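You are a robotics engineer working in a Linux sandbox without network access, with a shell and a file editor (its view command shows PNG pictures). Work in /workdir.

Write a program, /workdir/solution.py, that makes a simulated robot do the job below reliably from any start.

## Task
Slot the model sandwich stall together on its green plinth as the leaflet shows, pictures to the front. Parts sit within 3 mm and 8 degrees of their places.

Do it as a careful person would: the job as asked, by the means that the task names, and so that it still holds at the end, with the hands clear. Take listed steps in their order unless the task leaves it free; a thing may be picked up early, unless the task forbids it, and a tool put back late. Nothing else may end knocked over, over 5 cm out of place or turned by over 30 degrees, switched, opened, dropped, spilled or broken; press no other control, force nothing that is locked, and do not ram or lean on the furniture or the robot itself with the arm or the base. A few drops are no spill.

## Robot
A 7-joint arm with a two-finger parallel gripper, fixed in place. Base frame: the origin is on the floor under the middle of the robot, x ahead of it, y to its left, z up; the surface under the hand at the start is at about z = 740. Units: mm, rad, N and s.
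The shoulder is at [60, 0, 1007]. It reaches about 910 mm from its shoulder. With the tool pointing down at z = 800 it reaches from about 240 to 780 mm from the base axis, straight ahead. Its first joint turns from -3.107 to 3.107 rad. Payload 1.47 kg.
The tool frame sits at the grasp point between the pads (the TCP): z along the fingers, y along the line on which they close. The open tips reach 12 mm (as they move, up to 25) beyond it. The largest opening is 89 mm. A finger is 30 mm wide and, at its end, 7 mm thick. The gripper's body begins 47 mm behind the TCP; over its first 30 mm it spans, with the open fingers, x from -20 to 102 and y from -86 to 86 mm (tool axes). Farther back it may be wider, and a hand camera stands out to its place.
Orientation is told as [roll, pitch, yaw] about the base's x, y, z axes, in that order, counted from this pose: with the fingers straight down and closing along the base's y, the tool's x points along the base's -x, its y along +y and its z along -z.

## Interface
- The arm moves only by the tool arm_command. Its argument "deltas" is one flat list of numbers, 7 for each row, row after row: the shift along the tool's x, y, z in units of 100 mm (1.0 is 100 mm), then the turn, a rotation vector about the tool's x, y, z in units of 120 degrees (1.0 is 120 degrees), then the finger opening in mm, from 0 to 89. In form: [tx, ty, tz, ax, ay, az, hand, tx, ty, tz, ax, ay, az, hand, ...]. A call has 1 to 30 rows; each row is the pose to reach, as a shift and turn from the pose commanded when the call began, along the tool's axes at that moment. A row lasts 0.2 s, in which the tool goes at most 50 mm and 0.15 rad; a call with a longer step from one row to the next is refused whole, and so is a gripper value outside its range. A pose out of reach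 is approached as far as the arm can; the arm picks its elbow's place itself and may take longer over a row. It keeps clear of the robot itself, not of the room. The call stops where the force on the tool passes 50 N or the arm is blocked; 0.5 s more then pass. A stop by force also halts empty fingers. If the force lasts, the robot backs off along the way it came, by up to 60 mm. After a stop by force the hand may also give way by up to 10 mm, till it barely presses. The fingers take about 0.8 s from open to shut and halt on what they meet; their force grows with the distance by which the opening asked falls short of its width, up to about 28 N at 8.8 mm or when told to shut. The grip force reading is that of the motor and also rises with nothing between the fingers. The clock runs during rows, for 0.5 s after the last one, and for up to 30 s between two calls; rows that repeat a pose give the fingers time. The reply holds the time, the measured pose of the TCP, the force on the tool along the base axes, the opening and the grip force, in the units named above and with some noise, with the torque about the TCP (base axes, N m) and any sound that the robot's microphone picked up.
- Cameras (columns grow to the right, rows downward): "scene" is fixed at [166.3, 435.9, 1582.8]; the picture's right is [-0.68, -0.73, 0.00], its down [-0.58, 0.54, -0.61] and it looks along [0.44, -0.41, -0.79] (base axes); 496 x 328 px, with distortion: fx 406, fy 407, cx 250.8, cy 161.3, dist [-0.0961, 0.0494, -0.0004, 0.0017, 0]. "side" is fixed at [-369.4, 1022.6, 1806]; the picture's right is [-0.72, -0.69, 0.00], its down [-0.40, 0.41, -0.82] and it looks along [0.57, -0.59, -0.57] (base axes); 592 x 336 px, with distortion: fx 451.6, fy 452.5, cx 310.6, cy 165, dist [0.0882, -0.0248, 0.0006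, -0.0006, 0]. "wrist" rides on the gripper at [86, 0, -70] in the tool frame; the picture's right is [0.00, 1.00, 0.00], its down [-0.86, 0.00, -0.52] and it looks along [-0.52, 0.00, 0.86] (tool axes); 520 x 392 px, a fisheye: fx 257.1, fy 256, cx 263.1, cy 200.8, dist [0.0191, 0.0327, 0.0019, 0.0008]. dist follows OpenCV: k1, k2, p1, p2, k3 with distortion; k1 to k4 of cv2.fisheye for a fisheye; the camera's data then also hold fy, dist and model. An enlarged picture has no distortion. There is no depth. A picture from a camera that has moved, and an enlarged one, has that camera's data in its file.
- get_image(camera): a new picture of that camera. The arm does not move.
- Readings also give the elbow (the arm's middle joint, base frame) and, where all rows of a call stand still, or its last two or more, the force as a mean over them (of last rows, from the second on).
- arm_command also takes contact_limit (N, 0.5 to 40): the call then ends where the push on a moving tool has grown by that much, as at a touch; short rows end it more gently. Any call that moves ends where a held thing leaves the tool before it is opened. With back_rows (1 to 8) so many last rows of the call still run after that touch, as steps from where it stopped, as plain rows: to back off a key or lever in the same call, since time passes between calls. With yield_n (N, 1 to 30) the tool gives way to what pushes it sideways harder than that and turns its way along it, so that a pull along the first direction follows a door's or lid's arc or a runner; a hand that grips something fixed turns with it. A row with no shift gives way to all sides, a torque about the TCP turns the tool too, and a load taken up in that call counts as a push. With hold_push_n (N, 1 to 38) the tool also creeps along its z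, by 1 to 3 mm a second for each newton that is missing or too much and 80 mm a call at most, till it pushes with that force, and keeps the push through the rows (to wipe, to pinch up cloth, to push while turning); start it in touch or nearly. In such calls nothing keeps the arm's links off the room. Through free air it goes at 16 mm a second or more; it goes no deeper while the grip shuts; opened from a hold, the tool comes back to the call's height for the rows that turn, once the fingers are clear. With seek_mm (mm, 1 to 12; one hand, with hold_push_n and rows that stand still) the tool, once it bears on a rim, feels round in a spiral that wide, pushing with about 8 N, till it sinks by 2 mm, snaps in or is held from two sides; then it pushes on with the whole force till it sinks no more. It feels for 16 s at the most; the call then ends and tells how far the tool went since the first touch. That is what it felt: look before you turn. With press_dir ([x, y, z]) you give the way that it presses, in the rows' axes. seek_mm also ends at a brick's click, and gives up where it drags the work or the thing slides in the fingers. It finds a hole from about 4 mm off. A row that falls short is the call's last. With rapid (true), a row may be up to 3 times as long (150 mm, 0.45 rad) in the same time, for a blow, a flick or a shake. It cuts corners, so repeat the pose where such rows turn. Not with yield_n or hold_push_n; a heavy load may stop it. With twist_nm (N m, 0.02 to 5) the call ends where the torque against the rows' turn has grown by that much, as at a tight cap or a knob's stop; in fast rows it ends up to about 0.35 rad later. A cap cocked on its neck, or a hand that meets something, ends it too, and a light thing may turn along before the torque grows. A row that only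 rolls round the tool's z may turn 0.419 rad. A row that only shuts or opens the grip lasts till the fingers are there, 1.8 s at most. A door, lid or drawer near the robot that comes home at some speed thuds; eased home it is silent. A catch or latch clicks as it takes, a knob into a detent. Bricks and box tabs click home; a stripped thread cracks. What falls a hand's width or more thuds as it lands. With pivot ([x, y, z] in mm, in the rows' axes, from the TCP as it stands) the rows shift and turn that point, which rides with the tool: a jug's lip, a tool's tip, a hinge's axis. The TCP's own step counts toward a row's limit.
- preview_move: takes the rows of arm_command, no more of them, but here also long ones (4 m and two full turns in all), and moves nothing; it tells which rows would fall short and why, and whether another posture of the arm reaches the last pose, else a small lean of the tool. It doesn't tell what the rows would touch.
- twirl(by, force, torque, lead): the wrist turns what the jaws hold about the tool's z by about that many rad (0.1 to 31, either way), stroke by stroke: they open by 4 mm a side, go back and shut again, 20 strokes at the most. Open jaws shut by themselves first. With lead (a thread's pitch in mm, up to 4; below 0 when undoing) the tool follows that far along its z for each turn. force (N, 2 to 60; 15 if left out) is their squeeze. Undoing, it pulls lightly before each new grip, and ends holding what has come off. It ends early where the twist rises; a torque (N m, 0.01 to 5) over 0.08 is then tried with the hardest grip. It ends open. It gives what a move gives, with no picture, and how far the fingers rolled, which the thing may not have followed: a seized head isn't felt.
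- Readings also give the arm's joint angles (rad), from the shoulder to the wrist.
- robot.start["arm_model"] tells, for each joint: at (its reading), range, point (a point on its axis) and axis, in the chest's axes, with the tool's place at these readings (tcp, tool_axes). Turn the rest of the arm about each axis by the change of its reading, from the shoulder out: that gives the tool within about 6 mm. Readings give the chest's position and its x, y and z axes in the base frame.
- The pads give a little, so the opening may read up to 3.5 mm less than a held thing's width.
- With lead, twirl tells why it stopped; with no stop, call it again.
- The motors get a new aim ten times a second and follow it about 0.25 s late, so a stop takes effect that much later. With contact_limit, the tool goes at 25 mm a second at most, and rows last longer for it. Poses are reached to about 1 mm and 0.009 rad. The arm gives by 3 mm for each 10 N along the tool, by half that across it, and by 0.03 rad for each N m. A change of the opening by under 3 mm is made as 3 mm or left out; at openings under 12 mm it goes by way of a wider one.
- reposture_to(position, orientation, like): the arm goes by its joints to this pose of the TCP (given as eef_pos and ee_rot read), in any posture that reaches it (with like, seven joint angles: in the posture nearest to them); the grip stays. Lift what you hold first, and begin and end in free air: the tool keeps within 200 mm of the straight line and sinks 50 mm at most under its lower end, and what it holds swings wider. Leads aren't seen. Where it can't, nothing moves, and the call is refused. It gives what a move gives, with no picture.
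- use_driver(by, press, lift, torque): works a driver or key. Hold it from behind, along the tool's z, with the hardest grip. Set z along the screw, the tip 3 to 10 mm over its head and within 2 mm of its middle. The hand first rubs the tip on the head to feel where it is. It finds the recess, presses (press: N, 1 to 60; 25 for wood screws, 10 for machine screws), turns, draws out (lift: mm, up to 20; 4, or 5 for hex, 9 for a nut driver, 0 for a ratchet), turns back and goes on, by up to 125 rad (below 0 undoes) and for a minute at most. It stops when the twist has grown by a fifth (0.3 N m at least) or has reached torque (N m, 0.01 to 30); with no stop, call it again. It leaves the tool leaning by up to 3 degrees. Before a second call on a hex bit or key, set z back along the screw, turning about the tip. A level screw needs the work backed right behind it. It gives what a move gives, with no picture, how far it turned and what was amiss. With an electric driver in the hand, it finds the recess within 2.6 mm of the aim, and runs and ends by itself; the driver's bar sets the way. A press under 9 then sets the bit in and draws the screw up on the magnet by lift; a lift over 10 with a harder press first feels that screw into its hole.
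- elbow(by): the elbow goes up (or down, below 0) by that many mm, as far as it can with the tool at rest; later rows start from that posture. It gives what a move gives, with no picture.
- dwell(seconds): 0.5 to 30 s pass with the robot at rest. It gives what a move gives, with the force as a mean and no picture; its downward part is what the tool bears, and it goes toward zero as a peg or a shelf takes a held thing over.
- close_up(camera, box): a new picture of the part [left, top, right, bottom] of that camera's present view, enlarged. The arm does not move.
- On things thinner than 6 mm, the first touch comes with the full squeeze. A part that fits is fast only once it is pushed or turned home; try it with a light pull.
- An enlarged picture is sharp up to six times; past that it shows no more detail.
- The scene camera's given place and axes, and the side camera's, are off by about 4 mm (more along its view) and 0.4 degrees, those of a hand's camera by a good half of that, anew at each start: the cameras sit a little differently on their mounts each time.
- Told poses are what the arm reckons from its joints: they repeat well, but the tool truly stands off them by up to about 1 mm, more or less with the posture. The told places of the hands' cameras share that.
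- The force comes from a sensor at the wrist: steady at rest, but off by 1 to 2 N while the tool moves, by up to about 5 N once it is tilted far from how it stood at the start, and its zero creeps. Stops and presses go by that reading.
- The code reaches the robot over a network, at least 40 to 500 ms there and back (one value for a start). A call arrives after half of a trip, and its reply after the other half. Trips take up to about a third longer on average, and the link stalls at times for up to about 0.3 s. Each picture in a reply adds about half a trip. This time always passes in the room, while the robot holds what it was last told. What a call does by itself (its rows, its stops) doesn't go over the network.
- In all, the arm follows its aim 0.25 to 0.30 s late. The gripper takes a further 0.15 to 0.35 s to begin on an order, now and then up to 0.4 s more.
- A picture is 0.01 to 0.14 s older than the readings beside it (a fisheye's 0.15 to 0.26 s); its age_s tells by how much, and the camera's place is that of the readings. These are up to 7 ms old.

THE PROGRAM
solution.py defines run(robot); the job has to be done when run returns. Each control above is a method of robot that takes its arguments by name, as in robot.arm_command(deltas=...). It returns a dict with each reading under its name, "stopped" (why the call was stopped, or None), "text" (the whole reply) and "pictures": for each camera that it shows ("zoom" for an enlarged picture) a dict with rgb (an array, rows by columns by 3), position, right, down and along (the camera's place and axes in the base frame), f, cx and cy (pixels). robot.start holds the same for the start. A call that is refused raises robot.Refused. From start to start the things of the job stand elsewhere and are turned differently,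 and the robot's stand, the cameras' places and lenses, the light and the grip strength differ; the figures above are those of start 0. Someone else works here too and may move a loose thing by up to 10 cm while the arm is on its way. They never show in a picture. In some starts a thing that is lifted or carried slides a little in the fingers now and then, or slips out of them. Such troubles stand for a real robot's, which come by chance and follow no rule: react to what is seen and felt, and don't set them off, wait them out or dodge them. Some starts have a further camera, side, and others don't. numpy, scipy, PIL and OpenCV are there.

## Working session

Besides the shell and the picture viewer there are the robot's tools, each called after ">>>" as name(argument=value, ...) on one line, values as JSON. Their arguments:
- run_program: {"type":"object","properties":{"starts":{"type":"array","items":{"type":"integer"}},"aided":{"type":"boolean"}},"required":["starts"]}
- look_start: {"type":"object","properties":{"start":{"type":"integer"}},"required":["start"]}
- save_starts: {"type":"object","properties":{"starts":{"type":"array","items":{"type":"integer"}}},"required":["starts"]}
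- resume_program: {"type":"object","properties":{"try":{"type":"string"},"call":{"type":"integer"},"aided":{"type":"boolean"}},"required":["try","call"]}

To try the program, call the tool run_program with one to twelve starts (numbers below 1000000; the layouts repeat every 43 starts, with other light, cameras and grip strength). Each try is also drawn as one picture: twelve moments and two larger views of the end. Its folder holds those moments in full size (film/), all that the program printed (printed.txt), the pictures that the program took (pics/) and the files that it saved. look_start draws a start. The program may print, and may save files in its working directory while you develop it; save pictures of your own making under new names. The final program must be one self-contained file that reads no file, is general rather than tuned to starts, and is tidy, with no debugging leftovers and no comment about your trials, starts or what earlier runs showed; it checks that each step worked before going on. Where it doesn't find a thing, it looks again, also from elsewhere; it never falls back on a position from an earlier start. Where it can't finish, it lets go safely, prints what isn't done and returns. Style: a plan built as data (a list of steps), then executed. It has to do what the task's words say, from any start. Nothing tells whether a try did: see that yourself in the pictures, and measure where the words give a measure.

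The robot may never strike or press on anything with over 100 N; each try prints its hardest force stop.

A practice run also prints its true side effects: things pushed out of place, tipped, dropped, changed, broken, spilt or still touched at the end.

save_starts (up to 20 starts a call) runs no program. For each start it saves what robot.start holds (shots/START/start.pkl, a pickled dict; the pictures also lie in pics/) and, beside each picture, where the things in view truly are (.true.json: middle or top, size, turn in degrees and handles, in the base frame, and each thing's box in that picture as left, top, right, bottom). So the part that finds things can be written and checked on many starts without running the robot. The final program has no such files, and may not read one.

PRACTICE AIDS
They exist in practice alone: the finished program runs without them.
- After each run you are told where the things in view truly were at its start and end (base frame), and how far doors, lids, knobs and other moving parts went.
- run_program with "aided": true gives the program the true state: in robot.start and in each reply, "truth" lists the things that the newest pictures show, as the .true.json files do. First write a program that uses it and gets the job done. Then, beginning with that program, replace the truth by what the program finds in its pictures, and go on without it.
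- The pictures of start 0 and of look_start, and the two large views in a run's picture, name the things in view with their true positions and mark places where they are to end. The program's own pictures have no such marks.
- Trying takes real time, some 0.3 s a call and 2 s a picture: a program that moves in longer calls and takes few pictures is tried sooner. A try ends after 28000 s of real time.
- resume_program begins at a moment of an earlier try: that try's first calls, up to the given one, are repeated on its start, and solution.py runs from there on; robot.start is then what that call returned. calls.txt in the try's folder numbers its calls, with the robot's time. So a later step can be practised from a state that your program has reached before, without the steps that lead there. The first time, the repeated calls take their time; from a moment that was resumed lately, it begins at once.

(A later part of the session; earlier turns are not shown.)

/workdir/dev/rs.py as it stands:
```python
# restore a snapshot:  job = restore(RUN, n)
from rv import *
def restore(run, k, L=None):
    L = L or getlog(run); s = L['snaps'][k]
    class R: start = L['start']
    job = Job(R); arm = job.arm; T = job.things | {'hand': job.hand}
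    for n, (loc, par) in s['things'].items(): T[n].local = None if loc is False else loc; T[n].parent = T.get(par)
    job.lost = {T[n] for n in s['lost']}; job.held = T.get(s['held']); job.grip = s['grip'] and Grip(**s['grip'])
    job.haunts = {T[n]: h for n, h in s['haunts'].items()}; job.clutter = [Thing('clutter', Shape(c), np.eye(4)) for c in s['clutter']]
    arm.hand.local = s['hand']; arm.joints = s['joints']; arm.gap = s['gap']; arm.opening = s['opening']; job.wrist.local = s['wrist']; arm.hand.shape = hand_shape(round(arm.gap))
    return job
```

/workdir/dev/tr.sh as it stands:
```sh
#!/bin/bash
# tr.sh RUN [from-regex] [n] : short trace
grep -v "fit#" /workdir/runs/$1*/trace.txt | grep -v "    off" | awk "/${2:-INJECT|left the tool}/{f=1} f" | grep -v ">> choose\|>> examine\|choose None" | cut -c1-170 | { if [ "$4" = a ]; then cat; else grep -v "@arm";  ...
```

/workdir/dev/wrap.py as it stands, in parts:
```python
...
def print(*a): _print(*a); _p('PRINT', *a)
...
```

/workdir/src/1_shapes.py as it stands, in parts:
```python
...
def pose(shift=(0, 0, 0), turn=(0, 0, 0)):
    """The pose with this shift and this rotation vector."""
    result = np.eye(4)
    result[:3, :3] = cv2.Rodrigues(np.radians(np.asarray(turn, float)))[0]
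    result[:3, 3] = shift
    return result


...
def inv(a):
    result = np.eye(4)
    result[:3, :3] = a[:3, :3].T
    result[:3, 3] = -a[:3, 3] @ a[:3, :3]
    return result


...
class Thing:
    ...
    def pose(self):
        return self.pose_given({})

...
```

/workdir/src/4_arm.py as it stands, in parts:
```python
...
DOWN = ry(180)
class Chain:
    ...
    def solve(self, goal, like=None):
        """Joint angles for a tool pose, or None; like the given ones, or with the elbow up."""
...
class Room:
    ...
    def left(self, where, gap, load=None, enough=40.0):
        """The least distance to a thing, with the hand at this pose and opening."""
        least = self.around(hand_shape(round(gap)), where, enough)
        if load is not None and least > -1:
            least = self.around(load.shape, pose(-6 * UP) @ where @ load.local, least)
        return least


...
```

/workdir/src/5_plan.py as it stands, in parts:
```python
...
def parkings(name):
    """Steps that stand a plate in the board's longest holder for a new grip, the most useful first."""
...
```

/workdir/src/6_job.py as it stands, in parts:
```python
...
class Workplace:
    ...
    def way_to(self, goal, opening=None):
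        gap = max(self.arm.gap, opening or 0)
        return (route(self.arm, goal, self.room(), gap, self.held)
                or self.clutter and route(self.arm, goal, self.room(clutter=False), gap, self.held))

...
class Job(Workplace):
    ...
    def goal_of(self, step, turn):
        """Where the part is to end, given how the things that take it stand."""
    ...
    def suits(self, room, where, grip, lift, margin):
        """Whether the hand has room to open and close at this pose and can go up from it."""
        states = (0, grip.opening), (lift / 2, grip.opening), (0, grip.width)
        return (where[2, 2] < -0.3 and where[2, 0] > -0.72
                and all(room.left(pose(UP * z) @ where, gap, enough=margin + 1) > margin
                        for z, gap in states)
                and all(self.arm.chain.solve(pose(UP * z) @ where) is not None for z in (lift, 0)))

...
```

>>> run_program(starts=[8,11,13,14,24,7,29,3], aided=true)

```text
start 8: the program ran to its end; ended at 1039 s after 387 calls; force stops 0; side effects: none; picture: runs/029_start8/film.png
truly, at the start (base frame, mm): stall back wall middle [685.0, 315.0, 788.0], turned -90.0 degrees; stall side wall middle [600.0, 355.0, 791.0], turned -90.0 degrees; stall side wall middle [685.0, -125.0, 791.0], turned -90.0 degrees; dotted stall panel middle [600.0, -85.0, 770.0], turned -90.0 degrees; model chalkboard middle [515.0, -30.0, 771.0], turned -90.0 degrees; dark tree half middle [685.0, -50.0, 787.0], turned -90.0 degrees; stall counter middle [680.0, 40.0, 769.0], turned -90.0 degrees; striped stall roof middle [679.0, 167.0, 774.0], turned -90.0 degrees; stall sign middle [515.0, 315.0, 767.0], turned -90.0 degrees; pale tree half middle [600.0, 275.0, 780.0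], turned -90.0 degrees; model table middle [528.0, -233.0, 758.0], turned -20.0 degrees; model parasol middle [469.0, -255.0, 772.0], turned -97.0 degrees
truly, at the end (base frame, mm): stall back wall middle [595.0, 155.0, 804.0], turned -90.0 degrees; stall side wall middle [572.0, 202.0, 807.0], turned -180.0 degrees; stall side wall middle [571.0, 109.0, 807.0], turned 180.0 degrees; dotted stall panel middle [548.0, 155.0, 786.0], turned -90.0 degrees; model chalkboard middle [508.0, 193.0, 787.0], turned -90.0 degrees; dark tree half middle [578.0, 49.0, 803.0], turned 90.0 degrees; stall counter middle [548.0, 155.0, 807.0], turned -90.0 degrees; striped stall roof middle [568.0, 155.0, 848.0], turned -90.0 degrees; stall sign middle [569.0, 155.0, 870.0], turned -90.0 degrees; pale tree half middle [578.0, 49.0, 808.0], turned -179.0 degrees; model table middle [519.0, 57.0, 780.0], turned -166.0 degrees; model parasol middle [520.0, 56.0, 818.0], turned 39.0 degrees; stall plinth middle [550.0, 115.0, 764.0], turned -90.0 degrees; stall parts board middle [595.0, 115.0, 756.0], turned -90.0 degrees; stall leaflet middle [856.0, 39.0, 873.0], turned -95.0 degrees
Trouble: the arm stopped on its way (stopped in row 9: the held thing left the tool; the commanded pose is now the measured one).
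Trouble: the dark tree does not sit at its place.
Trouble: the dark tree has missed its place.
The stall is complete.
calls 387 time 1039.2 pics 134 cpu 180

start 11: the program ran to its end; ended at 503 s after 207 calls; force stops 0; side effects: none; picture: runs/029_start11/film.png
truly, at the start (base frame, mm): stall back wall middle [735.0, 215.0, 788.0], turned -90.0 degrees; stall side wall middle [650.0, 255.0, 791.0], turned -90.0 degrees; stall side wall middle [735.0, -225.0, 791.0], turned -90.0 degrees; dotted stall panel middle [650.0, -185.0, 770.0], turned -90.0 degrees; model chalkboard middle [565.0, -130.0, 771.0], turned -90.0 degrees; dark tree half middle [735.0, -150.0, 787.0], turned -90.0 degrees; stall counter middle [730.0, -60.0, 769.0], turned -90.0 degrees; striped stall roof middle [729.0, 67.0, 774.0], turned -90.0 degrees; stall sign middle [565.0, 215.0, 767.0], turned -90.0 degrees; pale tree half middle [650.0, 175.0, 780.0], turned -90.0 degrees; model table middle [565.0, -180.0, 764.0], turned -90.0 degrees; model parasol middle [565.0, -238.0, 783.0], turned -90.0 degrees; stall plinth middle [600.0, 15.0, 764.0], turned -90.0 degrees; stall parts board middle [645.0, 15.0, 756.0], turned -90.0 degrees
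truly, at the end (base frame, mm): stall back wall middle [645.0, 55.0, 804.0], turned -90.0 degrees; stall side wall middle [735.0, 216.0, 789.0], turned -90.0 degrees; stall side wall middle [735.0, -225.0, 791.0], turned -90.0 degrees; dotted stall panel middle [650.0, -185.0, 770.0], turned -90.0 degrees; model chalkboard middle [565.0, -130.0, 771.0], turned -90.0 degrees; dark tree half middle [735.0, -150.0, 787.0], turned -90.0 degrees; stall counter middle [730.0, -60.0, 769.0], turned -90.0 degrees; striped stall roof middle [729.0, 67.0, 774.0], turned -90.0 degrees; stall sign middle [565.0, 215.0, 767.0], turned -90.0 degrees; pale tree half middle [650.0, 175.0, 780.0], turned -90.0 degrees; model table middle [565.0, -180.0, 764.0], turned -90.0 degrees; model parasol middle [565.0, -238.0, 783.0], turned -90.0 degrees; stall plinth middle [600.0, 15.0, 764.0], turned -90.0 degrees; stall parts board middle [645.0, 15.0, 756.0], turned -90.0 degrees; stall leaflet middle [902.0, -14.0, 873.0], turned -87.0 degrees
Trouble: the arm stopped on its way (stopped in row 8: the held thing left the tool; the commanded pose is now the measured one).
Trouble: the arm stopped on its way (stopped in row 13: the held thing left the tool; the commanded pose is now the measured one).
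Trouble: the left wall is not where it was.
Trouble: no grip on the left wall lets it go in.
Not fitted: left wall, right wall, dotted panel, counter, roof, sign, dark tree, pale tree, table, parasol, chalkboard.
calls 207 time 502.5 pics 61 cpu 97

start 13: the program ran to its end; ended at 503 s after 185 calls; force stops 0; side effects: none; picture: runs/029_start13/film.png
truly, at the start (base frame, mm): stall back wall middle [685.0, 315.0, 788.0], turned -90.0 degrees; stall side wall middle [600.0, 355.0, 791.0], turned -90.0 degrees; stall side wall middle [685.0, -125.0, 791.0], turned -90.0 degrees; dotted stall panel middle [600.0, -85.0, 770.0], turned -90.0 degrees; model chalkboard middle [515.0, -30.0, 771.0], turned -90.0 degrees; dark tree half middle [685.0, -50.0, 787.0], turned -90.0 degrees; stall counter middle [680.0, 40.0, 769.0], turned -90.0 degrees; striped stall roof middle [679.0, 167.0, 774.0], turned -90.0 degrees; stall sign middle [515.0, 315.0, 767.0], turned -90.0 degrees; pale tree half middle [600.0, 275.0, 780.0], turned -90.0 degrees; model table middle [515.0, -80.0, 764.0], turned -90.0 degrees; model parasol middle [515.0, -138.0, 783.0], turned -90.0 degrees; stall plinth middle [550.0, 115.0, 764.0], turned -90.0 degrees; stall parts board middle [595.0, 115.0, 756.0], turned -90.0 degrees
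truly, at the end (base frame, mm): stall back wall middle [595.0, 155.0, 804.0], turned -90.0 degrees; stall side wall middle [571.0, 204.0, 807.0], turned -180.0 degrees; stall side wall middle [572.0, 108.0, 807.0], turned -180.0 degrees; dotted stall panel middle [548.0, 155.0, 786.0], turned -90.0 degrees; model chalkboard middle [515.0, -30.0, 771.0], turned -90.0 degrees; dark tree half middle [685.0, -50.0, 787.0], turned -90.0 degrees; stall counter middle [548.0, 155.0, 807.0], turned -90.0 degrees; striped stall roof middle [637.0, 171.0, 773.0], turned -85.0 degrees; stall sign middle [515.0, 315.0, 767.0], turned -90.0 degrees; pale tree half middle [600.0, 275.0, 780.0], turned -90.0 degrees; model table middle [515.0, -80.0, 764.0], turned -90.0 degrees; model parasol middle [515.0, -138.0, 783.0], turned -90.0 degrees; stall plinth middle [550.0, 115.0, 764.0], turned -90.0 degrees; stall parts board middle [595.0, 115.0, 756.0], turned -90.0 degrees; stall leaflet middle [849.0, 96.0, 873.0], turned -92.0 degrees
Trouble: the arm stopped on its way (stopped in row 10: the held thing left the tool; the commanded pose is now the measured one).
Trouble: there is no way to hold the roof.
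Not fitted: roof, sign, dark tree, pale tree, table, parasol, chalkboard.
calls 185 time 502.6 pics 63 cpu 141

start 14: the program ran to its end; ended at 554 s after 255 calls; force stops 1, the hardest at 50 N; side effects: none; picture: runs/029_start14/film.png
truly, at the start (base frame, mm): stall back wall middle [685.0, 315.0, 788.0], turned -90.0 degrees; stall side wall middle [600.0, 355.0, 791.0], turned -90.0 degrees; stall side wall middle [685.0, -125.0, 791.0], turned -90.0 degrees; dotted stall panel middle [600.0, -85.0, 770.0], turned -90.0 degrees; model chalkboard middle [515.0, -30.0, 771.0], turned -90.0 degrees; dark tree half middle [685.0, -50.0, 787.0], turned -90.0 degrees; stall counter middle [680.0, 40.0, 769.0], turned -90.0 degrees; striped stall roof middle [679.0, 167.0, 774.0], turned -90.0 degrees; stall sign middle [515.0, 315.0, 767.0], turned -90.0 degrees; pale tree half middle [600.0, 275.0, 780.0], turned -90.0 degrees; model table middle [515.0, -80.0, 764.0], turned -90.0 degrees; model parasol middle [515.0, -138.0, 783.0], turned -90.0 degrees; stall plinth middle [550.0, 115.0, 764.0], turned -90.0 degrees; stall parts board middle [595.0, 115.0, 756.0], turned -90.0 degrees
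truly, at the end (base frame, mm): stall back wall middle [596.0, 155.0, 804.0], turned -90.0 degrees; stall side wall middle [572.0, 202.0, 807.0], turned 180.0 degrees; stall side wall middle [572.0, 109.0, 807.0], turned 180.0 degrees; dotted stall panel middle [548.0, 155.0, 786.0], turned -90.0 degrees; model chalkboard middle [515.0, -30.0, 771.0], turned -90.0 degrees; dark tree half middle [357.0, 21.0, 741.0], turned -87.0 degrees; stall counter middle [549.0, 155.0, 807.0], turned -90.0 degrees; striped stall roof middle [567.0, 155.0, 848.0], turned -90.0 degrees; stall sign middle [568.0, 155.0, 870.0], turned -91.0 degrees; pale tree half middle [600.0, 275.0, 780.0], turned -90.0 degrees; model table middle [515.0, -80.0, 764.0], turned -90.0 degrees; model parasol middle [516.0, -139.0, 782.0], turned -90.0 degrees; stall plinth middle [550.0, 115.0, 764.0], turned -90.0 degrees; stall parts board middle [595.0, 115.0, 756.0], turned -90.0 degrees; stall leaflet middle [851.0, 96.0, 873.0], turned -90.0 degrees
Trouble: the arm stopped on its way (stopped in row 10: the held thing left the tool; the commanded pose is now the measured one).
Trouble: the fingers did not close on the dark tree.
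Trouble: the fingers did not close on the dark tree.
Trouble: the fingers did not close on the dark tree.
Trouble: the fingers did not close on the dark tree.
Trouble: the fingers did not close on the dark tree.
Not fitted: dark tree, pale tree, table, parasol, chalkboard.
calls 255 time 553.9 pics 75 cpu 86

start 24: the program ran to its end; ended at 703 s after 291 calls; force stops 0; side effects: none; picture: runs/029_start24/film.png
truly, at the start (base frame, mm): stall back wall middle [685.0, 415.0, 788.0], turned -90.0 degrees; stall side wall middle [600.0, 455.0, 791.0], turned -90.0 degrees; stall side wall middle [685.0, -25.0, 791.0], turned -90.0 degrees; dotted stall panel middle [600.0, 15.0, 770.0], turned -90.0 degrees; model chalkboard middle [515.0, 70.0, 771.0], turned -90.0 degrees; dark tree half middle [685.0, 50.0, 787.0], turned -90.0 degrees; stall counter middle [680.0, 140.0, 769.0], turned -90.0 degrees; striped stall roof middle [679.0, 267.0, 774.0], turned -90.0 degrees; stall sign middle [515.0, 415.0, 767.0], turned -90.0 degrees; pale tree half middle [600.0, 375.0, 780.0], turned -90.0 degrees; model table middle [424.0, -143.0, 758.0], turned -37.0 degrees; model parasol middle [720.0, -46.0, 765.0], turned 111.0 degrees; blue napkin middle [594.0, -258.0, 764.0], its own corners [[649.0, -201.0, 779.0], [585.0, -211.0, 753.0], [542.0, -360.0, 773.0], [672.0, -285.0, 754.0]], 25% lying open
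truly, at the end (base frame, mm): stall back wall middle [595.0, 255.0, 804.0], turned -90.0 degrees; stall side wall middle [572.0, 301.0, 807.0], turned -180.0 degrees; stall side wall middle [572.0, 209.0, 807.0], turned 0.0 degrees; dotted stall panel middle [548.0, 255.0, 786.0], turned -90.0 degrees; model chalkboard middle [508.0, 293.0, 787.0], turned -90.0 degrees; dark tree half middle [578.0, 149.0, 803.0], turned -90.0 degrees; stall counter middle [548.0, 254.0, 807.0], turned -89.0 degrees; striped stall roof middle [568.0, 255.0, 848.0], turned -90.0 degrees; stall sign middle [568.0, 255.0, 870.0], turned -90.0 degrees; pale tree half middle [578.0, 148.0, 808.0], turned 0.0 degrees; model table middle [519.0, 156.0, 780.0], turned 171.0 degrees; model parasol middle [518.0, 157.0, 818.0], turned 40.0 degrees; stall plinth middle [550.0, 215.0, 764.0], turned -90.0 degrees; stall parts board middle [595.0, 215.0, 756.0], turned -90.0 degrees; stall leaflet middle [861.0, 277.0, 873.0], turned -92.0 degrees
The stall is complete.
calls 291 time 702.9 pics 96 cpu 90

start 7: the program ran to its end; ended at 656 s after 284 calls; force stops 0; side effects: none; picture: runs/029_start7/film.png
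truly, at the start (base frame, mm): stall back wall middle [685.0, 315.0, 788.0], turned -90.0 degrees; stall side wall middle [600.0, 355.0, 791.0], turned -90.0 degrees; stall side wall middle [685.0, -125.0, 791.0], turned -90.0 degrees; dotted stall panel middle [600.0, -85.0, 770.0], turned -90.0 degrees; model chalkboard middle [515.0, -30.0, 771.0], turned -90.0 degrees; dark tree half middle [685.0, -50.0, 787.0], turned -90.0 degrees; stall counter middle [680.0, 40.0, 769.0], turned -90.0 degrees; striped stall roof middle [679.0, 167.0, 774.0], turned -90.0 degrees; stall sign middle [515.0, 315.0, 767.0], turned -90.0 degrees; pale tree half middle [600.0, 275.0, 780.0], turned -90.0 degrees; model table middle [608.0, -264.0, 758.0], turned -137.0 degrees; model parasol middle [455.0, -285.0, 772.0], turned -4.0 degrees; stall plinth middle [550.0, 115.0, 764.0], turned -90.0 degrees; blue napkin middle [594.0, -357.0, 764.0], its own corners [[649.0, -301.0, 779.0], [585.0, -311.0, 753.0], [542.0, -460.0, 773.0], [672.0, -385.0, 754.0]], 25% lying open
truly, at the end (base frame, mm): stall back wall middle [595.0, 155.0, 804.0], turned -90.0 degrees; stall side wall middle [572.0, 202.0, 807.0], turned 180.0 degrees; stall side wall middle [571.0, 109.0, 807.0], turned 180.0 degrees; dotted stall panel middle [548.0, 156.0, 786.0], turned -90.0 degrees; model chalkboard middle [508.0, 194.0, 787.0], turned -90.0 degrees; dark tree half middle [578.0, 49.0, 803.0], turned -90.0 degrees; stall counter middle [548.0, 156.0, 807.0], turned -90.0 degrees; striped stall roof middle [567.0, 156.0, 848.0], turned -91.0 degrees; stall sign middle [568.0, 156.0, 870.0], turned -91.0 degrees; pale tree half middle [578.0, 49.0, 808.0], turned 180.0 degrees; model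 table middle [518.0, 57.0, 780.0], turned 22.0 degrees; model parasol middle [518.0, 58.0, 817.0], turned -36.0 degrees; stall plinth middle [550.0, 115.0, 764.0], turned -90.0 degrees; stall parts board middle [595.0, 115.0, 756.0], turned -90.0 degrees; stall leaflet middle [847.0, 95.0, 873.0], turned -92.0 degrees
The stall is complete.
calls 284 time 655.6 pics 92 cpu 88

start 29: the program ran to its end; ended at 603 s after 264 calls; force stops 0; side effects: none; picture: runs/029_start29/film.png
truly, at the start (base frame, mm): stall back wall middle [735.0, 415.0, 788.0], turned -90.0 degrees; stall side wall middle [650.0, 455.0, 791.0], turned -90.0 degrees; stall side wall middle [735.0, -25.0, 791.0], turned -90.0 degrees; dotted stall panel middle [650.0, 15.0, 770.0], turned -90.0 degrees; model chalkboard middle [565.0, 70.0, 771.0], turned -90.0 degrees; dark tree half middle [735.0, 50.0, 787.0], turned -90.0 degrees; stall counter middle [730.0, 140.0, 769.0], turned -90.0 degrees; striped stall roof middle [729.0, 267.0, 774.0], turned -90.0 degrees; stall sign middle [565.0, 415.0, 767.0], turned -90.0 degrees; pale tree half middle [650.0, 375.0, 780.0], turned -90.0 degrees; model table middle [445.0, 23.0, 758.0], turned 115.0 degrees; model parasol middle [565.0, -38.0, 783.0], turned -90.0 degrees; blue napkin middle [644.0, -257.0, 764.0], its own corners [[699.0, -201.0, 779.0], [635.0, -211.0, 753.0], [592.0, -360.0, 773.0], [722.0, -285.0, 754.0]], 25% lying open
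truly, at the end (base frame, mm): stall back wall middle [644.0, 255.0, 804.0], turned -90.0 degrees; stall side wall middle [621.0, 301.0, 807.0], turned 180.0 degrees; stall side wall middle [621.0, 208.0, 807.0], turned 0.0 degrees; dotted stall panel middle [597.0, 254.0, 786.0], turned -90.0 degrees; model chalkboard middle [557.0, 293.0, 787.0], turned -90.0 degrees; dark tree half middle [627.0, 149.0, 803.0], turned -90.0 degrees; stall counter middle [598.0, 254.0, 807.0], turned -90.0 degrees; striped stall roof middle [616.0, 255.0, 848.0], turned -90.0 degrees; stall sign middle [617.0, 255.0, 870.0], turned -90.0 degrees; pale tree half middle [627.0, 149.0, 808.0], turned 0.0 degrees; model table middle [568.0, 157.0, 780.0], turned 37.0 degrees; model parasol middle [569.0, 157.0, 818.0], turned -165.0 degrees; stall plinth middle [599.0, 215.0, 764.0], turned -90.0 degrees; stall parts board middle [645.0, 215.0, 756.0], turned -90.0 degrees; stall leaflet middle [890.0, 221.0, 873.0], turned -90.0 degrees
The stall is complete.
calls 264 time 602.9 pics 84 cpu 82

start 3: the program ran to its end; ended at 485 s after 241 calls; force stops 0; side effects: none; picture: runs/029_start3/film.png
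truly, at the start (base frame, mm): stall back wall middle [735.0, 365.0, 788.0], turned -90.0 degrees; stall side wall middle [650.0, 405.0, 791.0], turned -90.0 degrees; stall side wall middle [735.0, -75.0, 791.0], turned -90.0 degrees; dotted stall panel middle [650.0, -35.0, 770.0], turned -90.0 degrees; model chalkboard middle [565.0, 20.0, 771.0], turned -90.0 degrees; dark tree half middle [735.0, 0.0, 787.0], turned -90.0 degrees; stall counter middle [730.0, 90.0, 769.0], turned -90.0 degrees; striped stall roof middle [729.0, 217.0, 774.0], turned -90.0 degrees; stall sign middle [565.0, 365.0, 767.0], turned -90.0 degrees; pale tree half middle [650.0, 325.0, 780.0], turned -90.0 degrees; model table middle [565.0, -30.0, 764.0], turned -90.0 degrees; model parasol middle [529.0, -113.0, 765.0], turned 29.0 degrees; stall plinth middle [600.0, 165.0, 764.0], turned -90.0 degrees; stall parts board middle [645.0, 165.0, 756.0], turned -90.0 degrees
truly, at the end (base frame, mm): stall back wall middle [645.0, 205.0, 804.0], turned -90.0 degrees; stall side wall middle [622.0, 251.0, 807.0], turned 180.0 degrees; stall side wall middle [621.0, 158.0, 807.0], turned 0.0 degrees; dotted stall panel middle [598.0, 204.0, 786.0], turned -90.0 degrees; model chalkboard middle [558.0, 242.0, 787.0], turned -90.0 degrees; dark tree half middle [628.0, 99.0, 803.0], turned -90.0 degrees; stall counter middle [598.0, 204.0, 807.0], turned -91.0 degrees; striped stall roof middle [617.0, 204.0, 848.0], turned -90.0 degrees; stall sign middle [618.0, 205.0, 870.0], turned -91.0 degrees; pale tree half middle [628.0, 99.0, 808.0], turned 180.0 degrees; model table middle [568.0, 106.0, 780.0], turned 30.0 degrees; model parasol middle [569.0, 107.0, 817.0], turned 164.0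 degrees; stall plinth middle [600.0, 165.0, 764.0], turned -90.0 degrees; stall parts board middle [645.0, 165.0, 756.0], turned -90.0 degrees; stall leaflet middle [910.0, 160.0, 873.0], turned -92.0 degrees
The stall is complete.
calls 241 time 484.8 pics 81 cpu 67
```

```bash
cd /workdir; dev/tr.sh 029_start8 "left the tool" 80 | cut -c1-190; echo; dev/tr.sh 029_start11 "left the tool" 100 | cut -c1-190
```

```text
[98 250] PRINT Trouble: the arm stopped on its way (stopped in row 9: the held thing left the tool; the commanded pose is now the measured one).
[98 250] >> recover
[100 255] >> find dotted panel
[108 278] << examine (array([572.52, 160.11, 772.73]), False) cpu 11.7
[115 308] << examine (array([572.52,  96.11, 772.73]), False) cpu 10.5
[122 337] << examine (array([544.52, 124.11, 772.73]), False) cpu 10.6
[130 373] << examine (array([588.52,  60.11, 772.73]), False) cpu 11.5
[137 403] << examine (array([564.52,  28.11, 772.73]), False) cpu 11.3
[142 423]     PATTERN dotted panel 54 [0.28 0.09]
[142 423]     PATTERN dotted panel 55 [0.05 0.39]
[143 423] << examine (array([580.52, -87.89, 756.73]), True) cpu 4.7
[143 423] << find (array([600.12, -85.5 , 769.68]), 0, [(array([ 483., -246.]), 37), (array([ 603., -329.]), 71), (array([ 577., -351.]), 66), (array([ 574., -413.]), 36)
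[143 423] snap#8 fetch
[143 423] << choose (array([-0.,  0., 45.,  0., -0.,  0.]), 3) cpu 0.4
[143 423] >> pick dotted panel
[149 443] snap#9 deliver
[150 452] >> sight dotted panel
[151 452]    TRUTH dotted panel* true[538. 155. 811.] y-90.0 t0 err[ 0.1 -1.  -0.7]
[152 452]    TRUTH dotted panel* true[538. 155. 811.] y-90.0 t0 err[ 0.2 -0.5 -0.6]
[154 459]    let go: off [ 0.03  0.13 -0.07  0.14 -0.36  0.2 ]
[156 464] >> check dotted panel
[158 464] snap#10 fetch
[158 464] << choose (array([-0.,  0., 22.,  0., -0.,  0.]), 24) cpu 0.4
[158 464] >> pick counter
[164 481] snap#11 deliver
[165 487] >> sight counter
[166 487]    TRUTH counter* true[525. 156. 828.] y-90.0 t1 err[ 0.4 -0.6 -0.3]
[167 487]    TRUTH counter* true[525. 156. 828.] y-90.0 t1 err[ 0.6 -1.  -0.3]
[169 494]    let go: off [ 0.12 -0.71  0.35  0.29 -0.38  0.15]
[171 500] >> check counter
[173 500] snap#12 fetch
[173 500] << choose (array([-0.,  0., 30.,  0., -0.,  0.]), 13) cpu 0.3
[173 500] >> pick roof
[179 516] snap#13 deliver
[180 520] >> sight roof
[181 520]    TRUTH roof* true[522. 153. 869.] y-90.0 t0 err[ 0.1 -0.8 -0.3]
[182 520]    TRUTH roof* true[522. 153. 869.] y-90.0 t0 err[ 0.1 -0.6 -0.6]
[184 529]    let go: off [ 0.07  0.42  0.26  0.04 -0.06 -0.29]
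[186 534] >> check roof
[188 534] snap#14 fetch
[188 534] << choose (array([-0.,  0., 37.,  0., -0.,  0.]), 3) cpu 0.2
[188 534] >> pick sign
[194 550] snap#15 deliver
[195 555] >> sight sign
[196 555]    TRUTH sign* true[558. 156. 894.] y-90.0 t0 err[ 0.6 -0.7  0.1]
[197 555]    TRUTH sign* true[558. 156. 895.] y-90.0 t0 err[ 0.6 -0.8 -1.4]
[199 562]    let go: off [ 0.09  0.56 -0.73  0.07 -0.26 -0.31]
[201 567] >> check sign
[203 567] snap#16 fetch
[203 567] << choose (array([-0.,  0., 61.,  0., -0.,  0.]), 3) cpu 0.2
[203 567] >> pick dark tree
[209 583] snap#17 deliver
[210 587] >> sight dark tree
[211 587]    TRUTH dark tree* true[569.  49. 828.] y-90.0 t0 err[-0.4 -0.8 -0.8]
[212 587]    TRUTH dark tree* true[569.  49. 828.] y-90.0 t0 err[-0.4 -0.8 -0.9]
[215 596]    let go: off [-0.36  0.45 -0.26 -0.24 -0.   -0.25]
[217 601] >> check dark tree
[224 617] PRINT Trouble: the dark tree does not sit at its place.
[224 617] >> recover
[227 624] >> find dark tree
[231 633]     PATTERN dark tree 84 [0.12 0.05]
[231 633]     PATTERN dark tree 85 [0.35 0.54]
[231 633] << examine (array([578.24,  48.08, 771.23]), True) cpu 4.7
[231 633] << find (array([576.34,  48.57, 802.12]), 3, [(array([ 483., -246.]), 37), (array([ 603., -329.]), 71), (array([ 577., -351.]), 66), (array([ 574., -413.]), 36)
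[231 633] snap#18 fetch
[231 633] << choose (array([-0.,  0., 61.,  0., -0.,  0.]), 3) cpu 0.2
[231 633] >> pick dark tree
[237 653] snap#19 deliver
[240 674] >> sight dark tree
[241 674]    TRUTH dark tree* true[569.  46. 813.] y90.0 t0 err[-0.2  1.8 13.9]
[242 674]    TRUTH dark tree* true[569.  46. 813.] y90.0 t0 err[ 0.3  1.3 13.9]
[247 684] >> sight dark tree
[248 684]    TRUTH dark tree* true[578.  47. 813.] y90.0 t1 err[0.5 2.1 4.4]
[249 684]    TRUTH dark tree* true[578.  47. 813.] y90.0 t1 err[0.5 2.3 4.6]
[253 692] >> sight dark tree
[254 692]    TRUTH dark tree* true[578.  47. 812.] y90.0 t1 err[ 0.9  1.2 -2.4]
[255 692]    TRUTH dark tree* true[578.  47. 812.] y90.0 t1 err[ 0.5  1.1 -2.8]
[259 701] >> sight dark tree
[260 701]    TRUTH dark tree* true[577.  48. 803.] y90.0 t1 err[ 0.8  0.6 -3.7]
[261 701]    TRUTH dark tree* true[578.  48. 803.] y90.0 t1 err[ 0.2  0.7 -3.6]

[48 97] PRINT Trouble: the arm stopped on its way (stopped in row 8: the held thing left the tool; the commanded pose is now the measured one).
[48 97] >> recover
[50 101] >> find left wall
[52 104]    TRUTH right wall true[674. 324. 751.] y-3.0 t103 err[  60.3 -549.9   39.7]
[54 108]    TRUTH right wall true[674. 324. 751.] y-3.0 t103 err[  60.3 -549.9   39.7]
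[56 116]    TRUTH right wall true[674. 324. 751.] y-3.0 t103 err[  60.3 -549.9   39.7]
[56 116] << examine (array([650.15, 254.6 , 755.73]), False) cpu 11.4
[59 130]    TRUTH right wall true[674. 324. 751.] y-3.0 t103 err[  60.3 -549.9   39.7]
[62 142]    TRUTH right wall true[674. 324. 751.] y-3.0 t103 err[  60.3 -549.9   39.7]
[64 146]    TRUTH right wall true[674. 324. 751.] y-3.0 t103 err[  60.3 -549.9   39.7]
[64 146]     PATTERN left wall 20 [0.27 0.71]
[64 146]     PATTERN left wall 21 [0.29 0.86]
[65 146] << examine (array([673.35, 323.74, 741.23]), True) cpu 3.7
[65 146] << find (array([673.87, 323.07, 749.66]), 101, [(array([726., 478.]), 92)]) cpu 19.4
[65 146] snap#4 fetch
[65 146] << choose (array([ -0.  , -32.  ,  64.07,  87.26, -87.26,  55.59]), 42) cpu 1.0
[65 146] >> pick left wall
[73 168] snap#5 deliver
[73 168] >> put_down 
[74 171] PRINT Trouble: the arm stopped on its way (stopped in row 13: the held thing left the tool; the commanded pose is now the measured one).
[74 171] >> recover
[76 175] >> find left wall
[79 182]    TRUTH right wall true[503. 274. 751.] y0.0 t90 err[ 231.3 -499.9   39.7]
[81 189]    TRUTH right wall true[503. 274. 751.] y0.0 t90 err[ 231.3 -499.9   39.7]
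[83 194]    TRUTH right wall true[503. 274. 751.] y0.0 t90 err[ 231.3 -499.9   39.7]
[85 201]    TRUTH right wall true[503. 274. 751.] y0.0 t90 err[ 231.3 -499.9   39.7]
[85 201]     PATTERN left wall 25 [0.27 0.76]
[85 201]     PATTERN left wall 26 [0.25 0.54]
[85 201]     PATTERN left wall 27 [0.26 0.77]
[86 201] << examine (array([505.04, 273.45, 741.23]), True) cpu 9.4
[86 201] << find (array([503.15, 273.25, 751.68]), 90, [(array([726., 478.]), 92), (array([678., 463.]), 38)]) cpu 14.4
[86 201] snap#6 fetch
[86 201] << choose (array([ 23.16, -26.05,  37.  , -46.91,  96.18, -96.18]), 74) cpu 0.2
[86 201] >> pick left wall
[88 211]    TRUTH left wall true[458. 296. 741.] y-4.0 t90 err[ 45.2 -22.8  10.7]
[88 211] PRINT Trouble: the left wall is not where it was.
[88 211] >> recover
[91 217] >> find left wall
[93 221]    TRUTH right wall true[458. 296. 741.] y-4.0 t90 err[ 276.3 -521.9   49.7]
[95 228]    TRUTH right wall true[458. 296. 741.] y-4.0 t90 err[ 276.3 -521.9   49.7]
[97 232]    TRUTH right wall true[458. 296. 741.] y-4.0 t90 err[ 276.3 -521.9   49.7]
[97 232]     PATTERN left wall 31 [0.28 0.89]
[97 232]     PATTERN left wall 32 [0.27 0.89]
[98 232] << examine (array([459.15, 293.25, 741.23]), True) cpu 3.9
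[98 232] << find (array([457.57, 295.71, 741.87]), 90, [(array([726., 478.]), 92), (array([678., 463.]), 38), (array([465., 286.]), 36)]) cpu 8.9
[98 232] snap#7 fetch
[98 232] << choose (array([  0.  , -29.94,  72.64,  29.75, -29.75,  86.39]), 42) cpu 0.3
[98 232] >> pick left wall
[106 252] snap#8 deliver
[106 252] >> put_down 
[109 261]    TRUTH left wall* true[410. 165. 753.] y0.0 t89 err[-0.3  0.3  0.6]
[110 261]    TRUTH left wall* true[410. 165. 753.] y0.0 t89 err[-0.3  0.4  0.4]
[111 264]    let go: off [-0.02  0.07  0.    0.6   0.03  0.19]
[113 269] >> find left wall
[114 270] @elb 1 by=200 [410.1 202.7 806.8] [ 0.  51.9 89.8] F [-1.   0.3 -0.7] g 53.9 0.0 j3 -0.291  out of reach, approached as far as the arm can: row 1
[117 279]    TRUTH right wall true[411. 165. 741.] y0.0 t90 err[ 323.3 -390.9   49.7]
[119 284]    TRUTH right wall true[411. 165. 741.] y0.0 t90 err[ 323.3 -390.9   49.7]
[119 284]     PATTERN left wall 37 [0.27 0.89]
[119 284]     PATTERN left wall 38 [0.27 0.89]
[120 284] << examine (array([410.22, 164.23, 739.73]), True) cpu 4.0
[120 284] << find (array([410.56, 164.17, 741.53]), 90, [(array([726., 478.]), 92), (array([678., 463.]), 38), (array([465., 286.]), 36), (array([231., 334.]), 45), (arra
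[120 284] snap#9 fetch
[120 284] << choose (array([  0.  , -31.05,  69.46,  35.18, -35.18,  84.92]), 42) cpu 0.3
[120 284] >> pick left wall
[128 305] snap#10 deliver
[128 305] >> put_down 
[131 314]    TRUTH left wall* true[409. -36. 754.] y0.0 t90 err[-0.1 -0.1 -0.4]
[132 314]    TRUTH left wall* true[409. -36. 754.] y0.0 t90 err[-0.3 -0.3 -0.6]
[133 317]    let go: off [ 0.03 -0.78  0.   -0.35 -0.05  0.32]
[135 322] >> find left wall
[138 330]    TRUTH right wall true[409. -35. 741.] y0.0 t90 err[ 325.3 -190.9   49.7]
[140 335]    TRUTH right wall true[409. -35. 741.] y0.0 t90 err[ 325.3 -190.9   49.7]
[140 335]     PATTERN left wall 43 [0.27 0.89]
[140 335]     PATTERN left wall 44 [0.28 0.89]
[141 335] << examine (array([408.79, -36.12, 739.73]), True) cpu 4.4
[141 335] << find (array([409.22, -36.05, 741.65]), 90, [(array([726., 478.]), 92), (array([678., 463.]), 38), (array([465., 286.]), 36), (array([231., 334.]), 45), (arra
[141 335] snap#11 fetch
[141 335] << choose (array([  0.  , -31.05,  69.46,  35.18, -35.18,  84.92]), 42) cpu 0.3
[141 335] >> pick left wall
[150 358] snap#12 deliver
[150 358] >> put_down 
[153 367]    TRUTH left wall* true[ 410. -186.  754.] y-31.0 t90 err[-0.7  0.6 -0.3]
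[154 367]    TRUTH left wall* true[ 410. -186.  754.] y-31.0 t90 err[-0.1  0.5 -0.9]
[155 370]    let go: off [-0.4  -0.01  0.   -0.09  0.65 -0.02]
[157 374] >> find left wall
[160 384]    TRUTH right wall true[ 410. -185.  741.] y-31.0 t90 err[324.3 -40.9  49.7]
[162 388]    TRUTH right wall true[ 410. -185.  741.] y-31.0 t90 err[324.3 -40.9  49.7]
[162 388]     PATTERN left wall 49 [0.28 0.89]
[162 388]     PATTERN left wall 50 [0.28 0.89]
[163 388] << examine (array([ 409.28, -185.82,  739.73]), True) cpu 4.5
[163 388] << find (array([ 409.87, -186.11,  742.07]), 90, [(array([726., 478.]), 92), (array([678., 463.]), 38), (array([465., 286.]), 36), (array([231., 334.]), 45), (a
[163 388] snap#13 fetch
[163 388] << choose (array([  0.  , -31.05,  69.46,  35.18, -35.18,  84.92]), 42) cpu 0.3
[163 388] >> pick left wall
[172 412] snap#14 deliver
[172 412] >> put_down 
[176 424]    TRUTH left wall* true[410.  65. 753.] y-30.0 t90 err[-0.  -0.2  0.8]
[177 424]    TRUTH left wall* true[410.  65. 753.] y-30.0 t90 err[-0.2 -0.2  0.6]
[178 427]    let go: off [-0.1  -0.41  0.   -0.12  0.16  0.05]
[180 432] >> find left wall
```

```bash
cd /workdir; dev/tr.sh 029_start13 "left the tool" 30 | cut -c1-190; echo; dev/tr.sh 029_start14 "left the tool" 70 a| cut -c1-190
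```

```text
[124 262] PRINT Trouble: the arm stopped on its way (stopped in row 10: the held thing left the tool; the commanded pose is now the measured one).
[124 262] >> recover
[126 266] >> find roof
[134 288] << examine (array([560.14, 153.97, 778.21]), False) cpu 13.3
[141 318] << examine (array([688.14,  61.97, 762.21]), False) cpu 13.4
[148 348] << examine (array([572.14, 349.97, 762.21]), False) cpu 12.1
[156 383] << examine (array([564.14, 157.97, 778.21]), False) cpu 13.0
[163 413] << examine (array([568.14, -98.03, 762.21]), False) cpu 13.0
[170 443] << examine (array([576.14, 329.97, 762.21]), False) cpu 12.8
[180 478] << examine (array([580.  , 148.  , 778.21]), True) cpu 14.9
[180 478] << find (array([635.87, 169.67, 772.36]), 179, []) cpu 109.8
[180 478] snap#12 fetch
[180 478] PRINT Trouble: there is no way to hold the roof.
[180 478] >> recover
[183 495] snap#13 withdraw
[185 503] PRINT Not fitted: roof, sign, dark tree, pale tree, table, parasol, chalkboard.
[185 503] PRINT calls 185 time 502.6 pics 63 cpu 141

[151 308] @arm 13 [579.9  42.3 859.2] [  0.   -0.4 -89.8] F [ 0.1 -0.1  0.1] g 0.0 21.8 j3 0.164 stopped in row 10: the held thing left the tool; the command 
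[151 308] PRINT Trouble: the arm stopped on its way (stopped in row 10: the held thing left the tool; the commanded pose is now the measured one).
[151 308] >> recover
[152 310] @arm 5 [579.9  42.3 859.2] [ -0.1  -0.3 -89.7] F [ 0.2 -0.2  0. ] g 0.0 22.0 j3 0.164  
[153 312] @arm 8 cont=10 [580.2  42.1 889.6] [ -0.1  -0.3 -89.8] F [ 0.  -0.3  0. ] g 0.0 21.9 j3 0.169  
[153 312] >> find dark tree
[154 314] @arm 6 [ 578.9   42.4 1019.4] [  0.2   0.1 -90.3] F [-0.1 -0.2  0.2] g 0.0 21.7 j3 0.175  
[156 321] @arm 5 [596.2  24.7 927.5] [ -0.1 -11.9 -89.9] F [ 0.3 -0.2  0.2] g 0.0 22.0 j3 0.155  
[158 326] @arm 16 [601.5  17.9 927.6] [   0.1  -11.9 -179.6] F [-0.5 -0.3  0.4] g 0.0 21.8 j3 -0.021  
[159 326]     PATTERN dark tree 49 [0.23 0.89]
[159 326]     PATTERN dark tree 50 [0.18 0.89]
[160 326] << examine (array([595.97,  18.32, 772.51]), True) cpu 5.7
[160 326] << find (array([595.07,  20.1 , 772.9 ]), 90, []) cpu 10.5
[160 326] snap#16 fetch
[160 326] << choose (array([ -0.  , -32.86,  13.67,  87.26, -87.26,  55.59]), 19) cpu 1.4
[160 326] >> pick dark tree
[161 336] @arm 6 [628.7  19.7 841.8] [ -0.4 -24.9 179.1] F [-0.5 -0.4  0.5] g 30.7 0.0 j3 -0.016  
[163 339] @arm 5 cont=5 [613.6  19.7 811.2] [ -0.4 -24.9 179.1] F [-0.2 -0.5  0.4] g 30.7 0.0 j3 -0.016  
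[164 340] @arm 3 cont=5 [612.4  19.9 805.9] [  0.  -24.8 178.6] F [-0.6 -0.4  0.6] g 30.7 0.0 j3 -0.017  
[165 342] @arm 10 cont=2 [613.   19.9 797.7] [ -0.1 -24.8 178.6] F [ 0.  -0.1  1. ] g 30.7 0.1 j3 -0.017 stopped in row 7: the force on the tool changed by as much a 
[166 343] @arm 3 [612.9  19.9 797.7] [  0.  -24.8 178.6] F [-0.1 -0.3  0.9] g 30.7 0.1 j3 -0.017  
[167 346] @arm 4 [613.1  20.2 798.1] [ -0.1 -24.8 178.6] F [0.  0.6 1.7] g 20.0 27.0 j3 -0.017  
[168 348] @arm 8 cont=12 [612.4  20.3 821.9] [  0.  -24.8 178.6] F [-0.5 -0.4  0.5] g 20.0 27.0 j3 -0.017  
[168 348] snap#17 deliver
[168 348] >> put_down 
[169 352] @arm 17 [377.3  14.6 789.9] [   0.   -25.1 -179.8] F [-0.2 -0.3  0.7] g 20.0 27.0 j3 -0.014  
[170 354] @arm 4 [377.9  15.6 778. ] [   0.   -25.  -179.8] F [-0.5 -0.3  0.9] g 20.0 26.5 j3 -0.012  
[171 354]    TRUTH dark tree* true[360.  15. 753.] y-89.0 t90 err[-0.3 -0.  -0. ]
[172 354]    TRUTH dark tree* true[360.  15. 753.] y-89.0 t90 err[ 0.1  0.1 -0.1]
[173 357] @arm 11 cont=2 [378.4  15.6 769.3] [   0.   -25.  -179.8] F [-0.1 -0.3  1.5] g 20.0 26.7 j3 -0.012 stopped in row 6: the force on the tool changed by as much a 
[173 357]    let go: off [ 0.51 -3.58  0.    0.2  -0.96  0.18]
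[174 359] @arm 4 [378.4  15.6 769.2] [   0.   -25.  -179.8] F [-0.5 -0.2  1. ] g 30.7 0.0 j3 -0.012  
[175 362] @arm 8 cont=6 [395.   15.8 805.5] [  0.  -24.9 179.7] F [-0.4 -0.3  0.8] g 30.7 0.0 j3 -0.014  
[175 362] >> find dark tree
[176 366] @arm 17 [359.5  20.8 894.3] [  0.1 -11.9 -89.8] F [ 0.4 -0.2  0.2] g 30.7 0.0 j3 0.003  
[178 371] @arm 16 [366.5  14.9 893.5] [ -0.1 -12.2 179.8] F [-0.3 -0.4  0.6] g 30.7 0.1 j3 0.08  
[179 371]     PATTERN dark tree 55 [0.24 0.89]
[179 371]     PATTERN dark tree 56 [0.22 0.89]
[180 371] << examine (array([360.35,  14.45, 739.01]), True) cpu 5.4
[180 371] << find (array([360.33,  14.76, 740.75]), 90, [(array([358.,   7.]), 29), (array([358.,  32.]), 29)]) cpu 5.4
[180 371] snap#18 fetch
[180 371] << choose (array([ -0.  , -31.41,  44.35,  87.26, -87.26,  55.59]), 48) cpu 0.8
[180 371] >> pick dark tree
[181 379] @arm 7 [363.3  15.6 809.4] [  -0.1  -25.  -178.8] F [-0.6 -0.3  0.7] g 59.6 0.1 j3 0.084  
[183 382] @arm 5 cont=5 [348.2  13.9 777.1] [  -0.3  -24.4 -178.8] F [-0.1 -0.5  0.9] g 59.6 0.0 j3 0.08  
[184 383] @arm 3 cont=5 [346.5  14.7 772. ] [   0.2  -24.7 -179. ] F [-0.4 -0.3  0.7] g 59.6 0.0 j3 0.082  
[185 385] @arm 10 cont=2 [346.7  14.6 765.5] [   0.1  -24.7 -178.9] F [-0.9 -0.6  1.5] g 59.6 0.0 j3 0.082 stopped in row 7: the force on the tool changed by as much a 
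[186 387] @arm 3 [346.7  14.7 765.5] [   0.2  -24.6 -179. ] F [-0.7 -0.5  1. ] g 59.6 0.1 j3 0.082  
[187 388] @arm 4 [349.5  14.7 771.6] [   0.   -24.2 -178.8] F [-0.5 -0.4  0.8] g 0.0 22.0 j3 0.082 stopped in row 3: the held thing left the tool; the commande 
[187 388] PRINT Trouble: the fingers did not close on the dark tree.
[187 388] >> recover
[188 390] @arm 5 [350.   14.7 771.8] [   0.   -24.1 -178.8] F [-0.3 -0.3  0.6] g 0.0 21.8 j3 0.082  
[189 392] @arm 4 [350.   14.6 772. ] [  -0.1  -24.1 -178.8] F [-0.3 -0.1  1.7] g 10.0 0.1 j3 0.082  
[190 394] @arm 8 cont=10 [350.5  14.8 802. ] [   0.   -24.1 -178.8] F [-0.4 -0.4  0.7] g 10.0 0.0 j3 0.082  
[190 394] >> find dark tree
[191 402] @arm 30 [358.   17.8 877.2] [  -1.9  -12.1 -110.5] F [-0.3  0.2  0.7] g 10.0 0.1 j3 0.075  
[192 404] @arm 6 [360.1  20.1 893.9] [  0.  -12.  -90.3] F [ 0.  -0.1  0.5] g 10.0 0.0 j3 0.045  
[194 409] @arm 16 [366.3  14.4 894.3] [   0.   -12.2 -180. ] F [-0.5 -0.3  0.4] g 10.0 0.1 j3 0.12  
[195 409]     PATTERN dark tree 59 [0.24 0.89]
[195 409]     PATTERN dark tree 60 [0.21 0.89]
[196 409] << examine (array([360.35,  14.45, 739.01]), True) cpu 6.2
[196 409] << find (array([360.33,  15.45, 740.85]), 90, [(array([358.,   8.]), 29), (array([358.,  33.]), 29)]) cpu 6.2
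[196 409] snap#19 fetch
[196 409] << choose (array([ -0.  , -31.41,  44.35,  87.26, -87.26,  55.59]), 48) cpu 0.8
[196 409] >> pick dark tree
[197 417] @arm 7 [363.5  16.1 808.6] [  -0.5  -24.8 -178.4] F [-0.7 -0.3  0.8] g 60.3 0.1 j3 0.124  
[199 420] @arm 5 cont=5 [348.3  15.  777.4] [  -0.1  -25.  -179.1] F [-0.6 -0.5  0.9] g 60.3 0.0 j3 0.12  
[200 421] @arm 3 cont=5 [346.1  15.7 772.1] [  -0.2  -24.3 -178.5] F [-0.5 -0.3  0.8] g 60.3 0.2 j3 0.122  
[201 423] @arm 10 cont=2 [345.7  15.1 765.4] [  -0.2  -24.3 -178.5] F [-0.4 -0.4  1.1] g 60.3 0.0 j3 0.12 stopped in row 7: the force on the tool changed by as much a 
[202 425] @arm 3 [345.7  15.2 765.5] [  -0.2  -24.2 -178.5] F [-0.6 -0.3  0.9] g 60.3 0.0 j3 0.12  
```

```bash
cd /workdir/dev; cat > g2.py <<'EOF'
from rs import *
job=restore('029_start11',10); part=job.held; arm=job.arm
print(six(inv(part.local)@DOWN), six(job.grip.hand@DOWN))
room=job.room()
for step in parkings(part.name):
  for turn in step.turns:
    goal=job.goal_of(step,turn); wait=pose(job.board.pose[:3,:3]@(*step.aside,step.depth+15))@goal
    w=goal@inv(part.local); w2=wait@inv(part.local)
    print(six(step.rest),turn,'z',w[2,2].round(2),'x',w[2,0].round(2),'room',room.left(w,job.grip.opening).round(1),'ik',arm.chain.solve(w) is not None,arm.chain.solve(w2) is not None, 'suits',job.suits(room,w,job.grip,20,1), bool(job.way_to(w2)), room.left(w2,arm.gap,part))
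EOF
python3 g2.py; grep -n "" ../runs/029_start14/trace.txt | sed -n '/\[180 371\] >> pick/,/\[188/p' | cut -c1-220
```

```text
[  0.   -26.37  70.17  35.11 -35.11  84.94] [  0.   -31.05  69.46  35.18 -35.18  84.92]
[ 0.  0. -2.  0.  0.  0.] 0 z -0.71 x -0.71 room 17.3 ik False False suits False False 8.999999999999886
[ 0.  0. -2.  0.  0.  0.] 180 z -0.71 x -0.71 room -66.5 ik False False suits False False -45.62974396709163
[-46.75   0.    23.93   0.   102.     0.  ] 0 z 0.15 x 0.15 room -21.7 ik False False suits False False -30.693729710530597
[-46.75   0.    23.93   0.   102.     0.  ] 180 z 0.15 x 0.15 room -4.2 ik False False suits False False -7.517225159473988
[  46.75    0.     23.93   -0.   -102.     -0.  ] 0 z 0.15 x 0.15 room -28.8 ik False False suits False False -25.345686674065558
[  46.75    0.     23.93   -0.   -102.     -0.  ] 180 z 0.15 x 0.15 room -4.2 ik False False suits False False -7.517225159474627
421:[180 371] >> pick dark tree
422:[181 379] @arm 7 [363.3  15.6 809.4] [  -0.1  -25.  -178.8] F [-0.6 -0.3  0.7] g 59.6 0.1 j3 0.084  
423:[182 379]   fit#114 v[58] q=0.88 dark tree:[-0.39 -0.23  0.1  -0.43  0.08 -0.02]
424:[183 382] @arm 5 cont=5 [348.2  13.9 777.1] [  -0.3  -24.4 -178.8] F [-0.1 -0.5  0.9] g 59.6 0.0 j3 0.08  
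425:[184 383] @arm 3 cont=5 [346.5  14.7 772. ] [   0.2  -24.7 -179. ] F [-0.4 -0.3  0.7] g 59.6 0.0 j3 0.082  
426:[185 385] @arm 10 cont=2 [346.7  14.6 765.5] [   0.1  -24.7 -178.9] F [-0.9 -0.6  1.5] g 59.6 0.0 j3 0.082 stopped in row 7: the force on the tool changed by as much a 
427:[186 387] @arm 3 [346.7  14.7 765.5] [   0.2  -24.6 -179. ] F [-0.7 -0.5  1. ] g 59.6 0.1 j3 0.082  
428:[187 388] @arm 4 [349.5  14.7 771.6] [   0.   -24.2 -178.8] F [-0.5 -0.4  0.8] g 0.0 22.0 j3 0.082 stopped in row 3: the held thing left the tool; the commande 
429:[187 388] PRINT Trouble: the fingers did not close on the dark tree.
430:[187 388] >> recover
431:[188 390] @arm 5 [350.   14.7 771.8] [   0.   -24.1 -178.8] F [-0.3 -0.3  0.6] g 0.0 21.8 j3 0.082  
```

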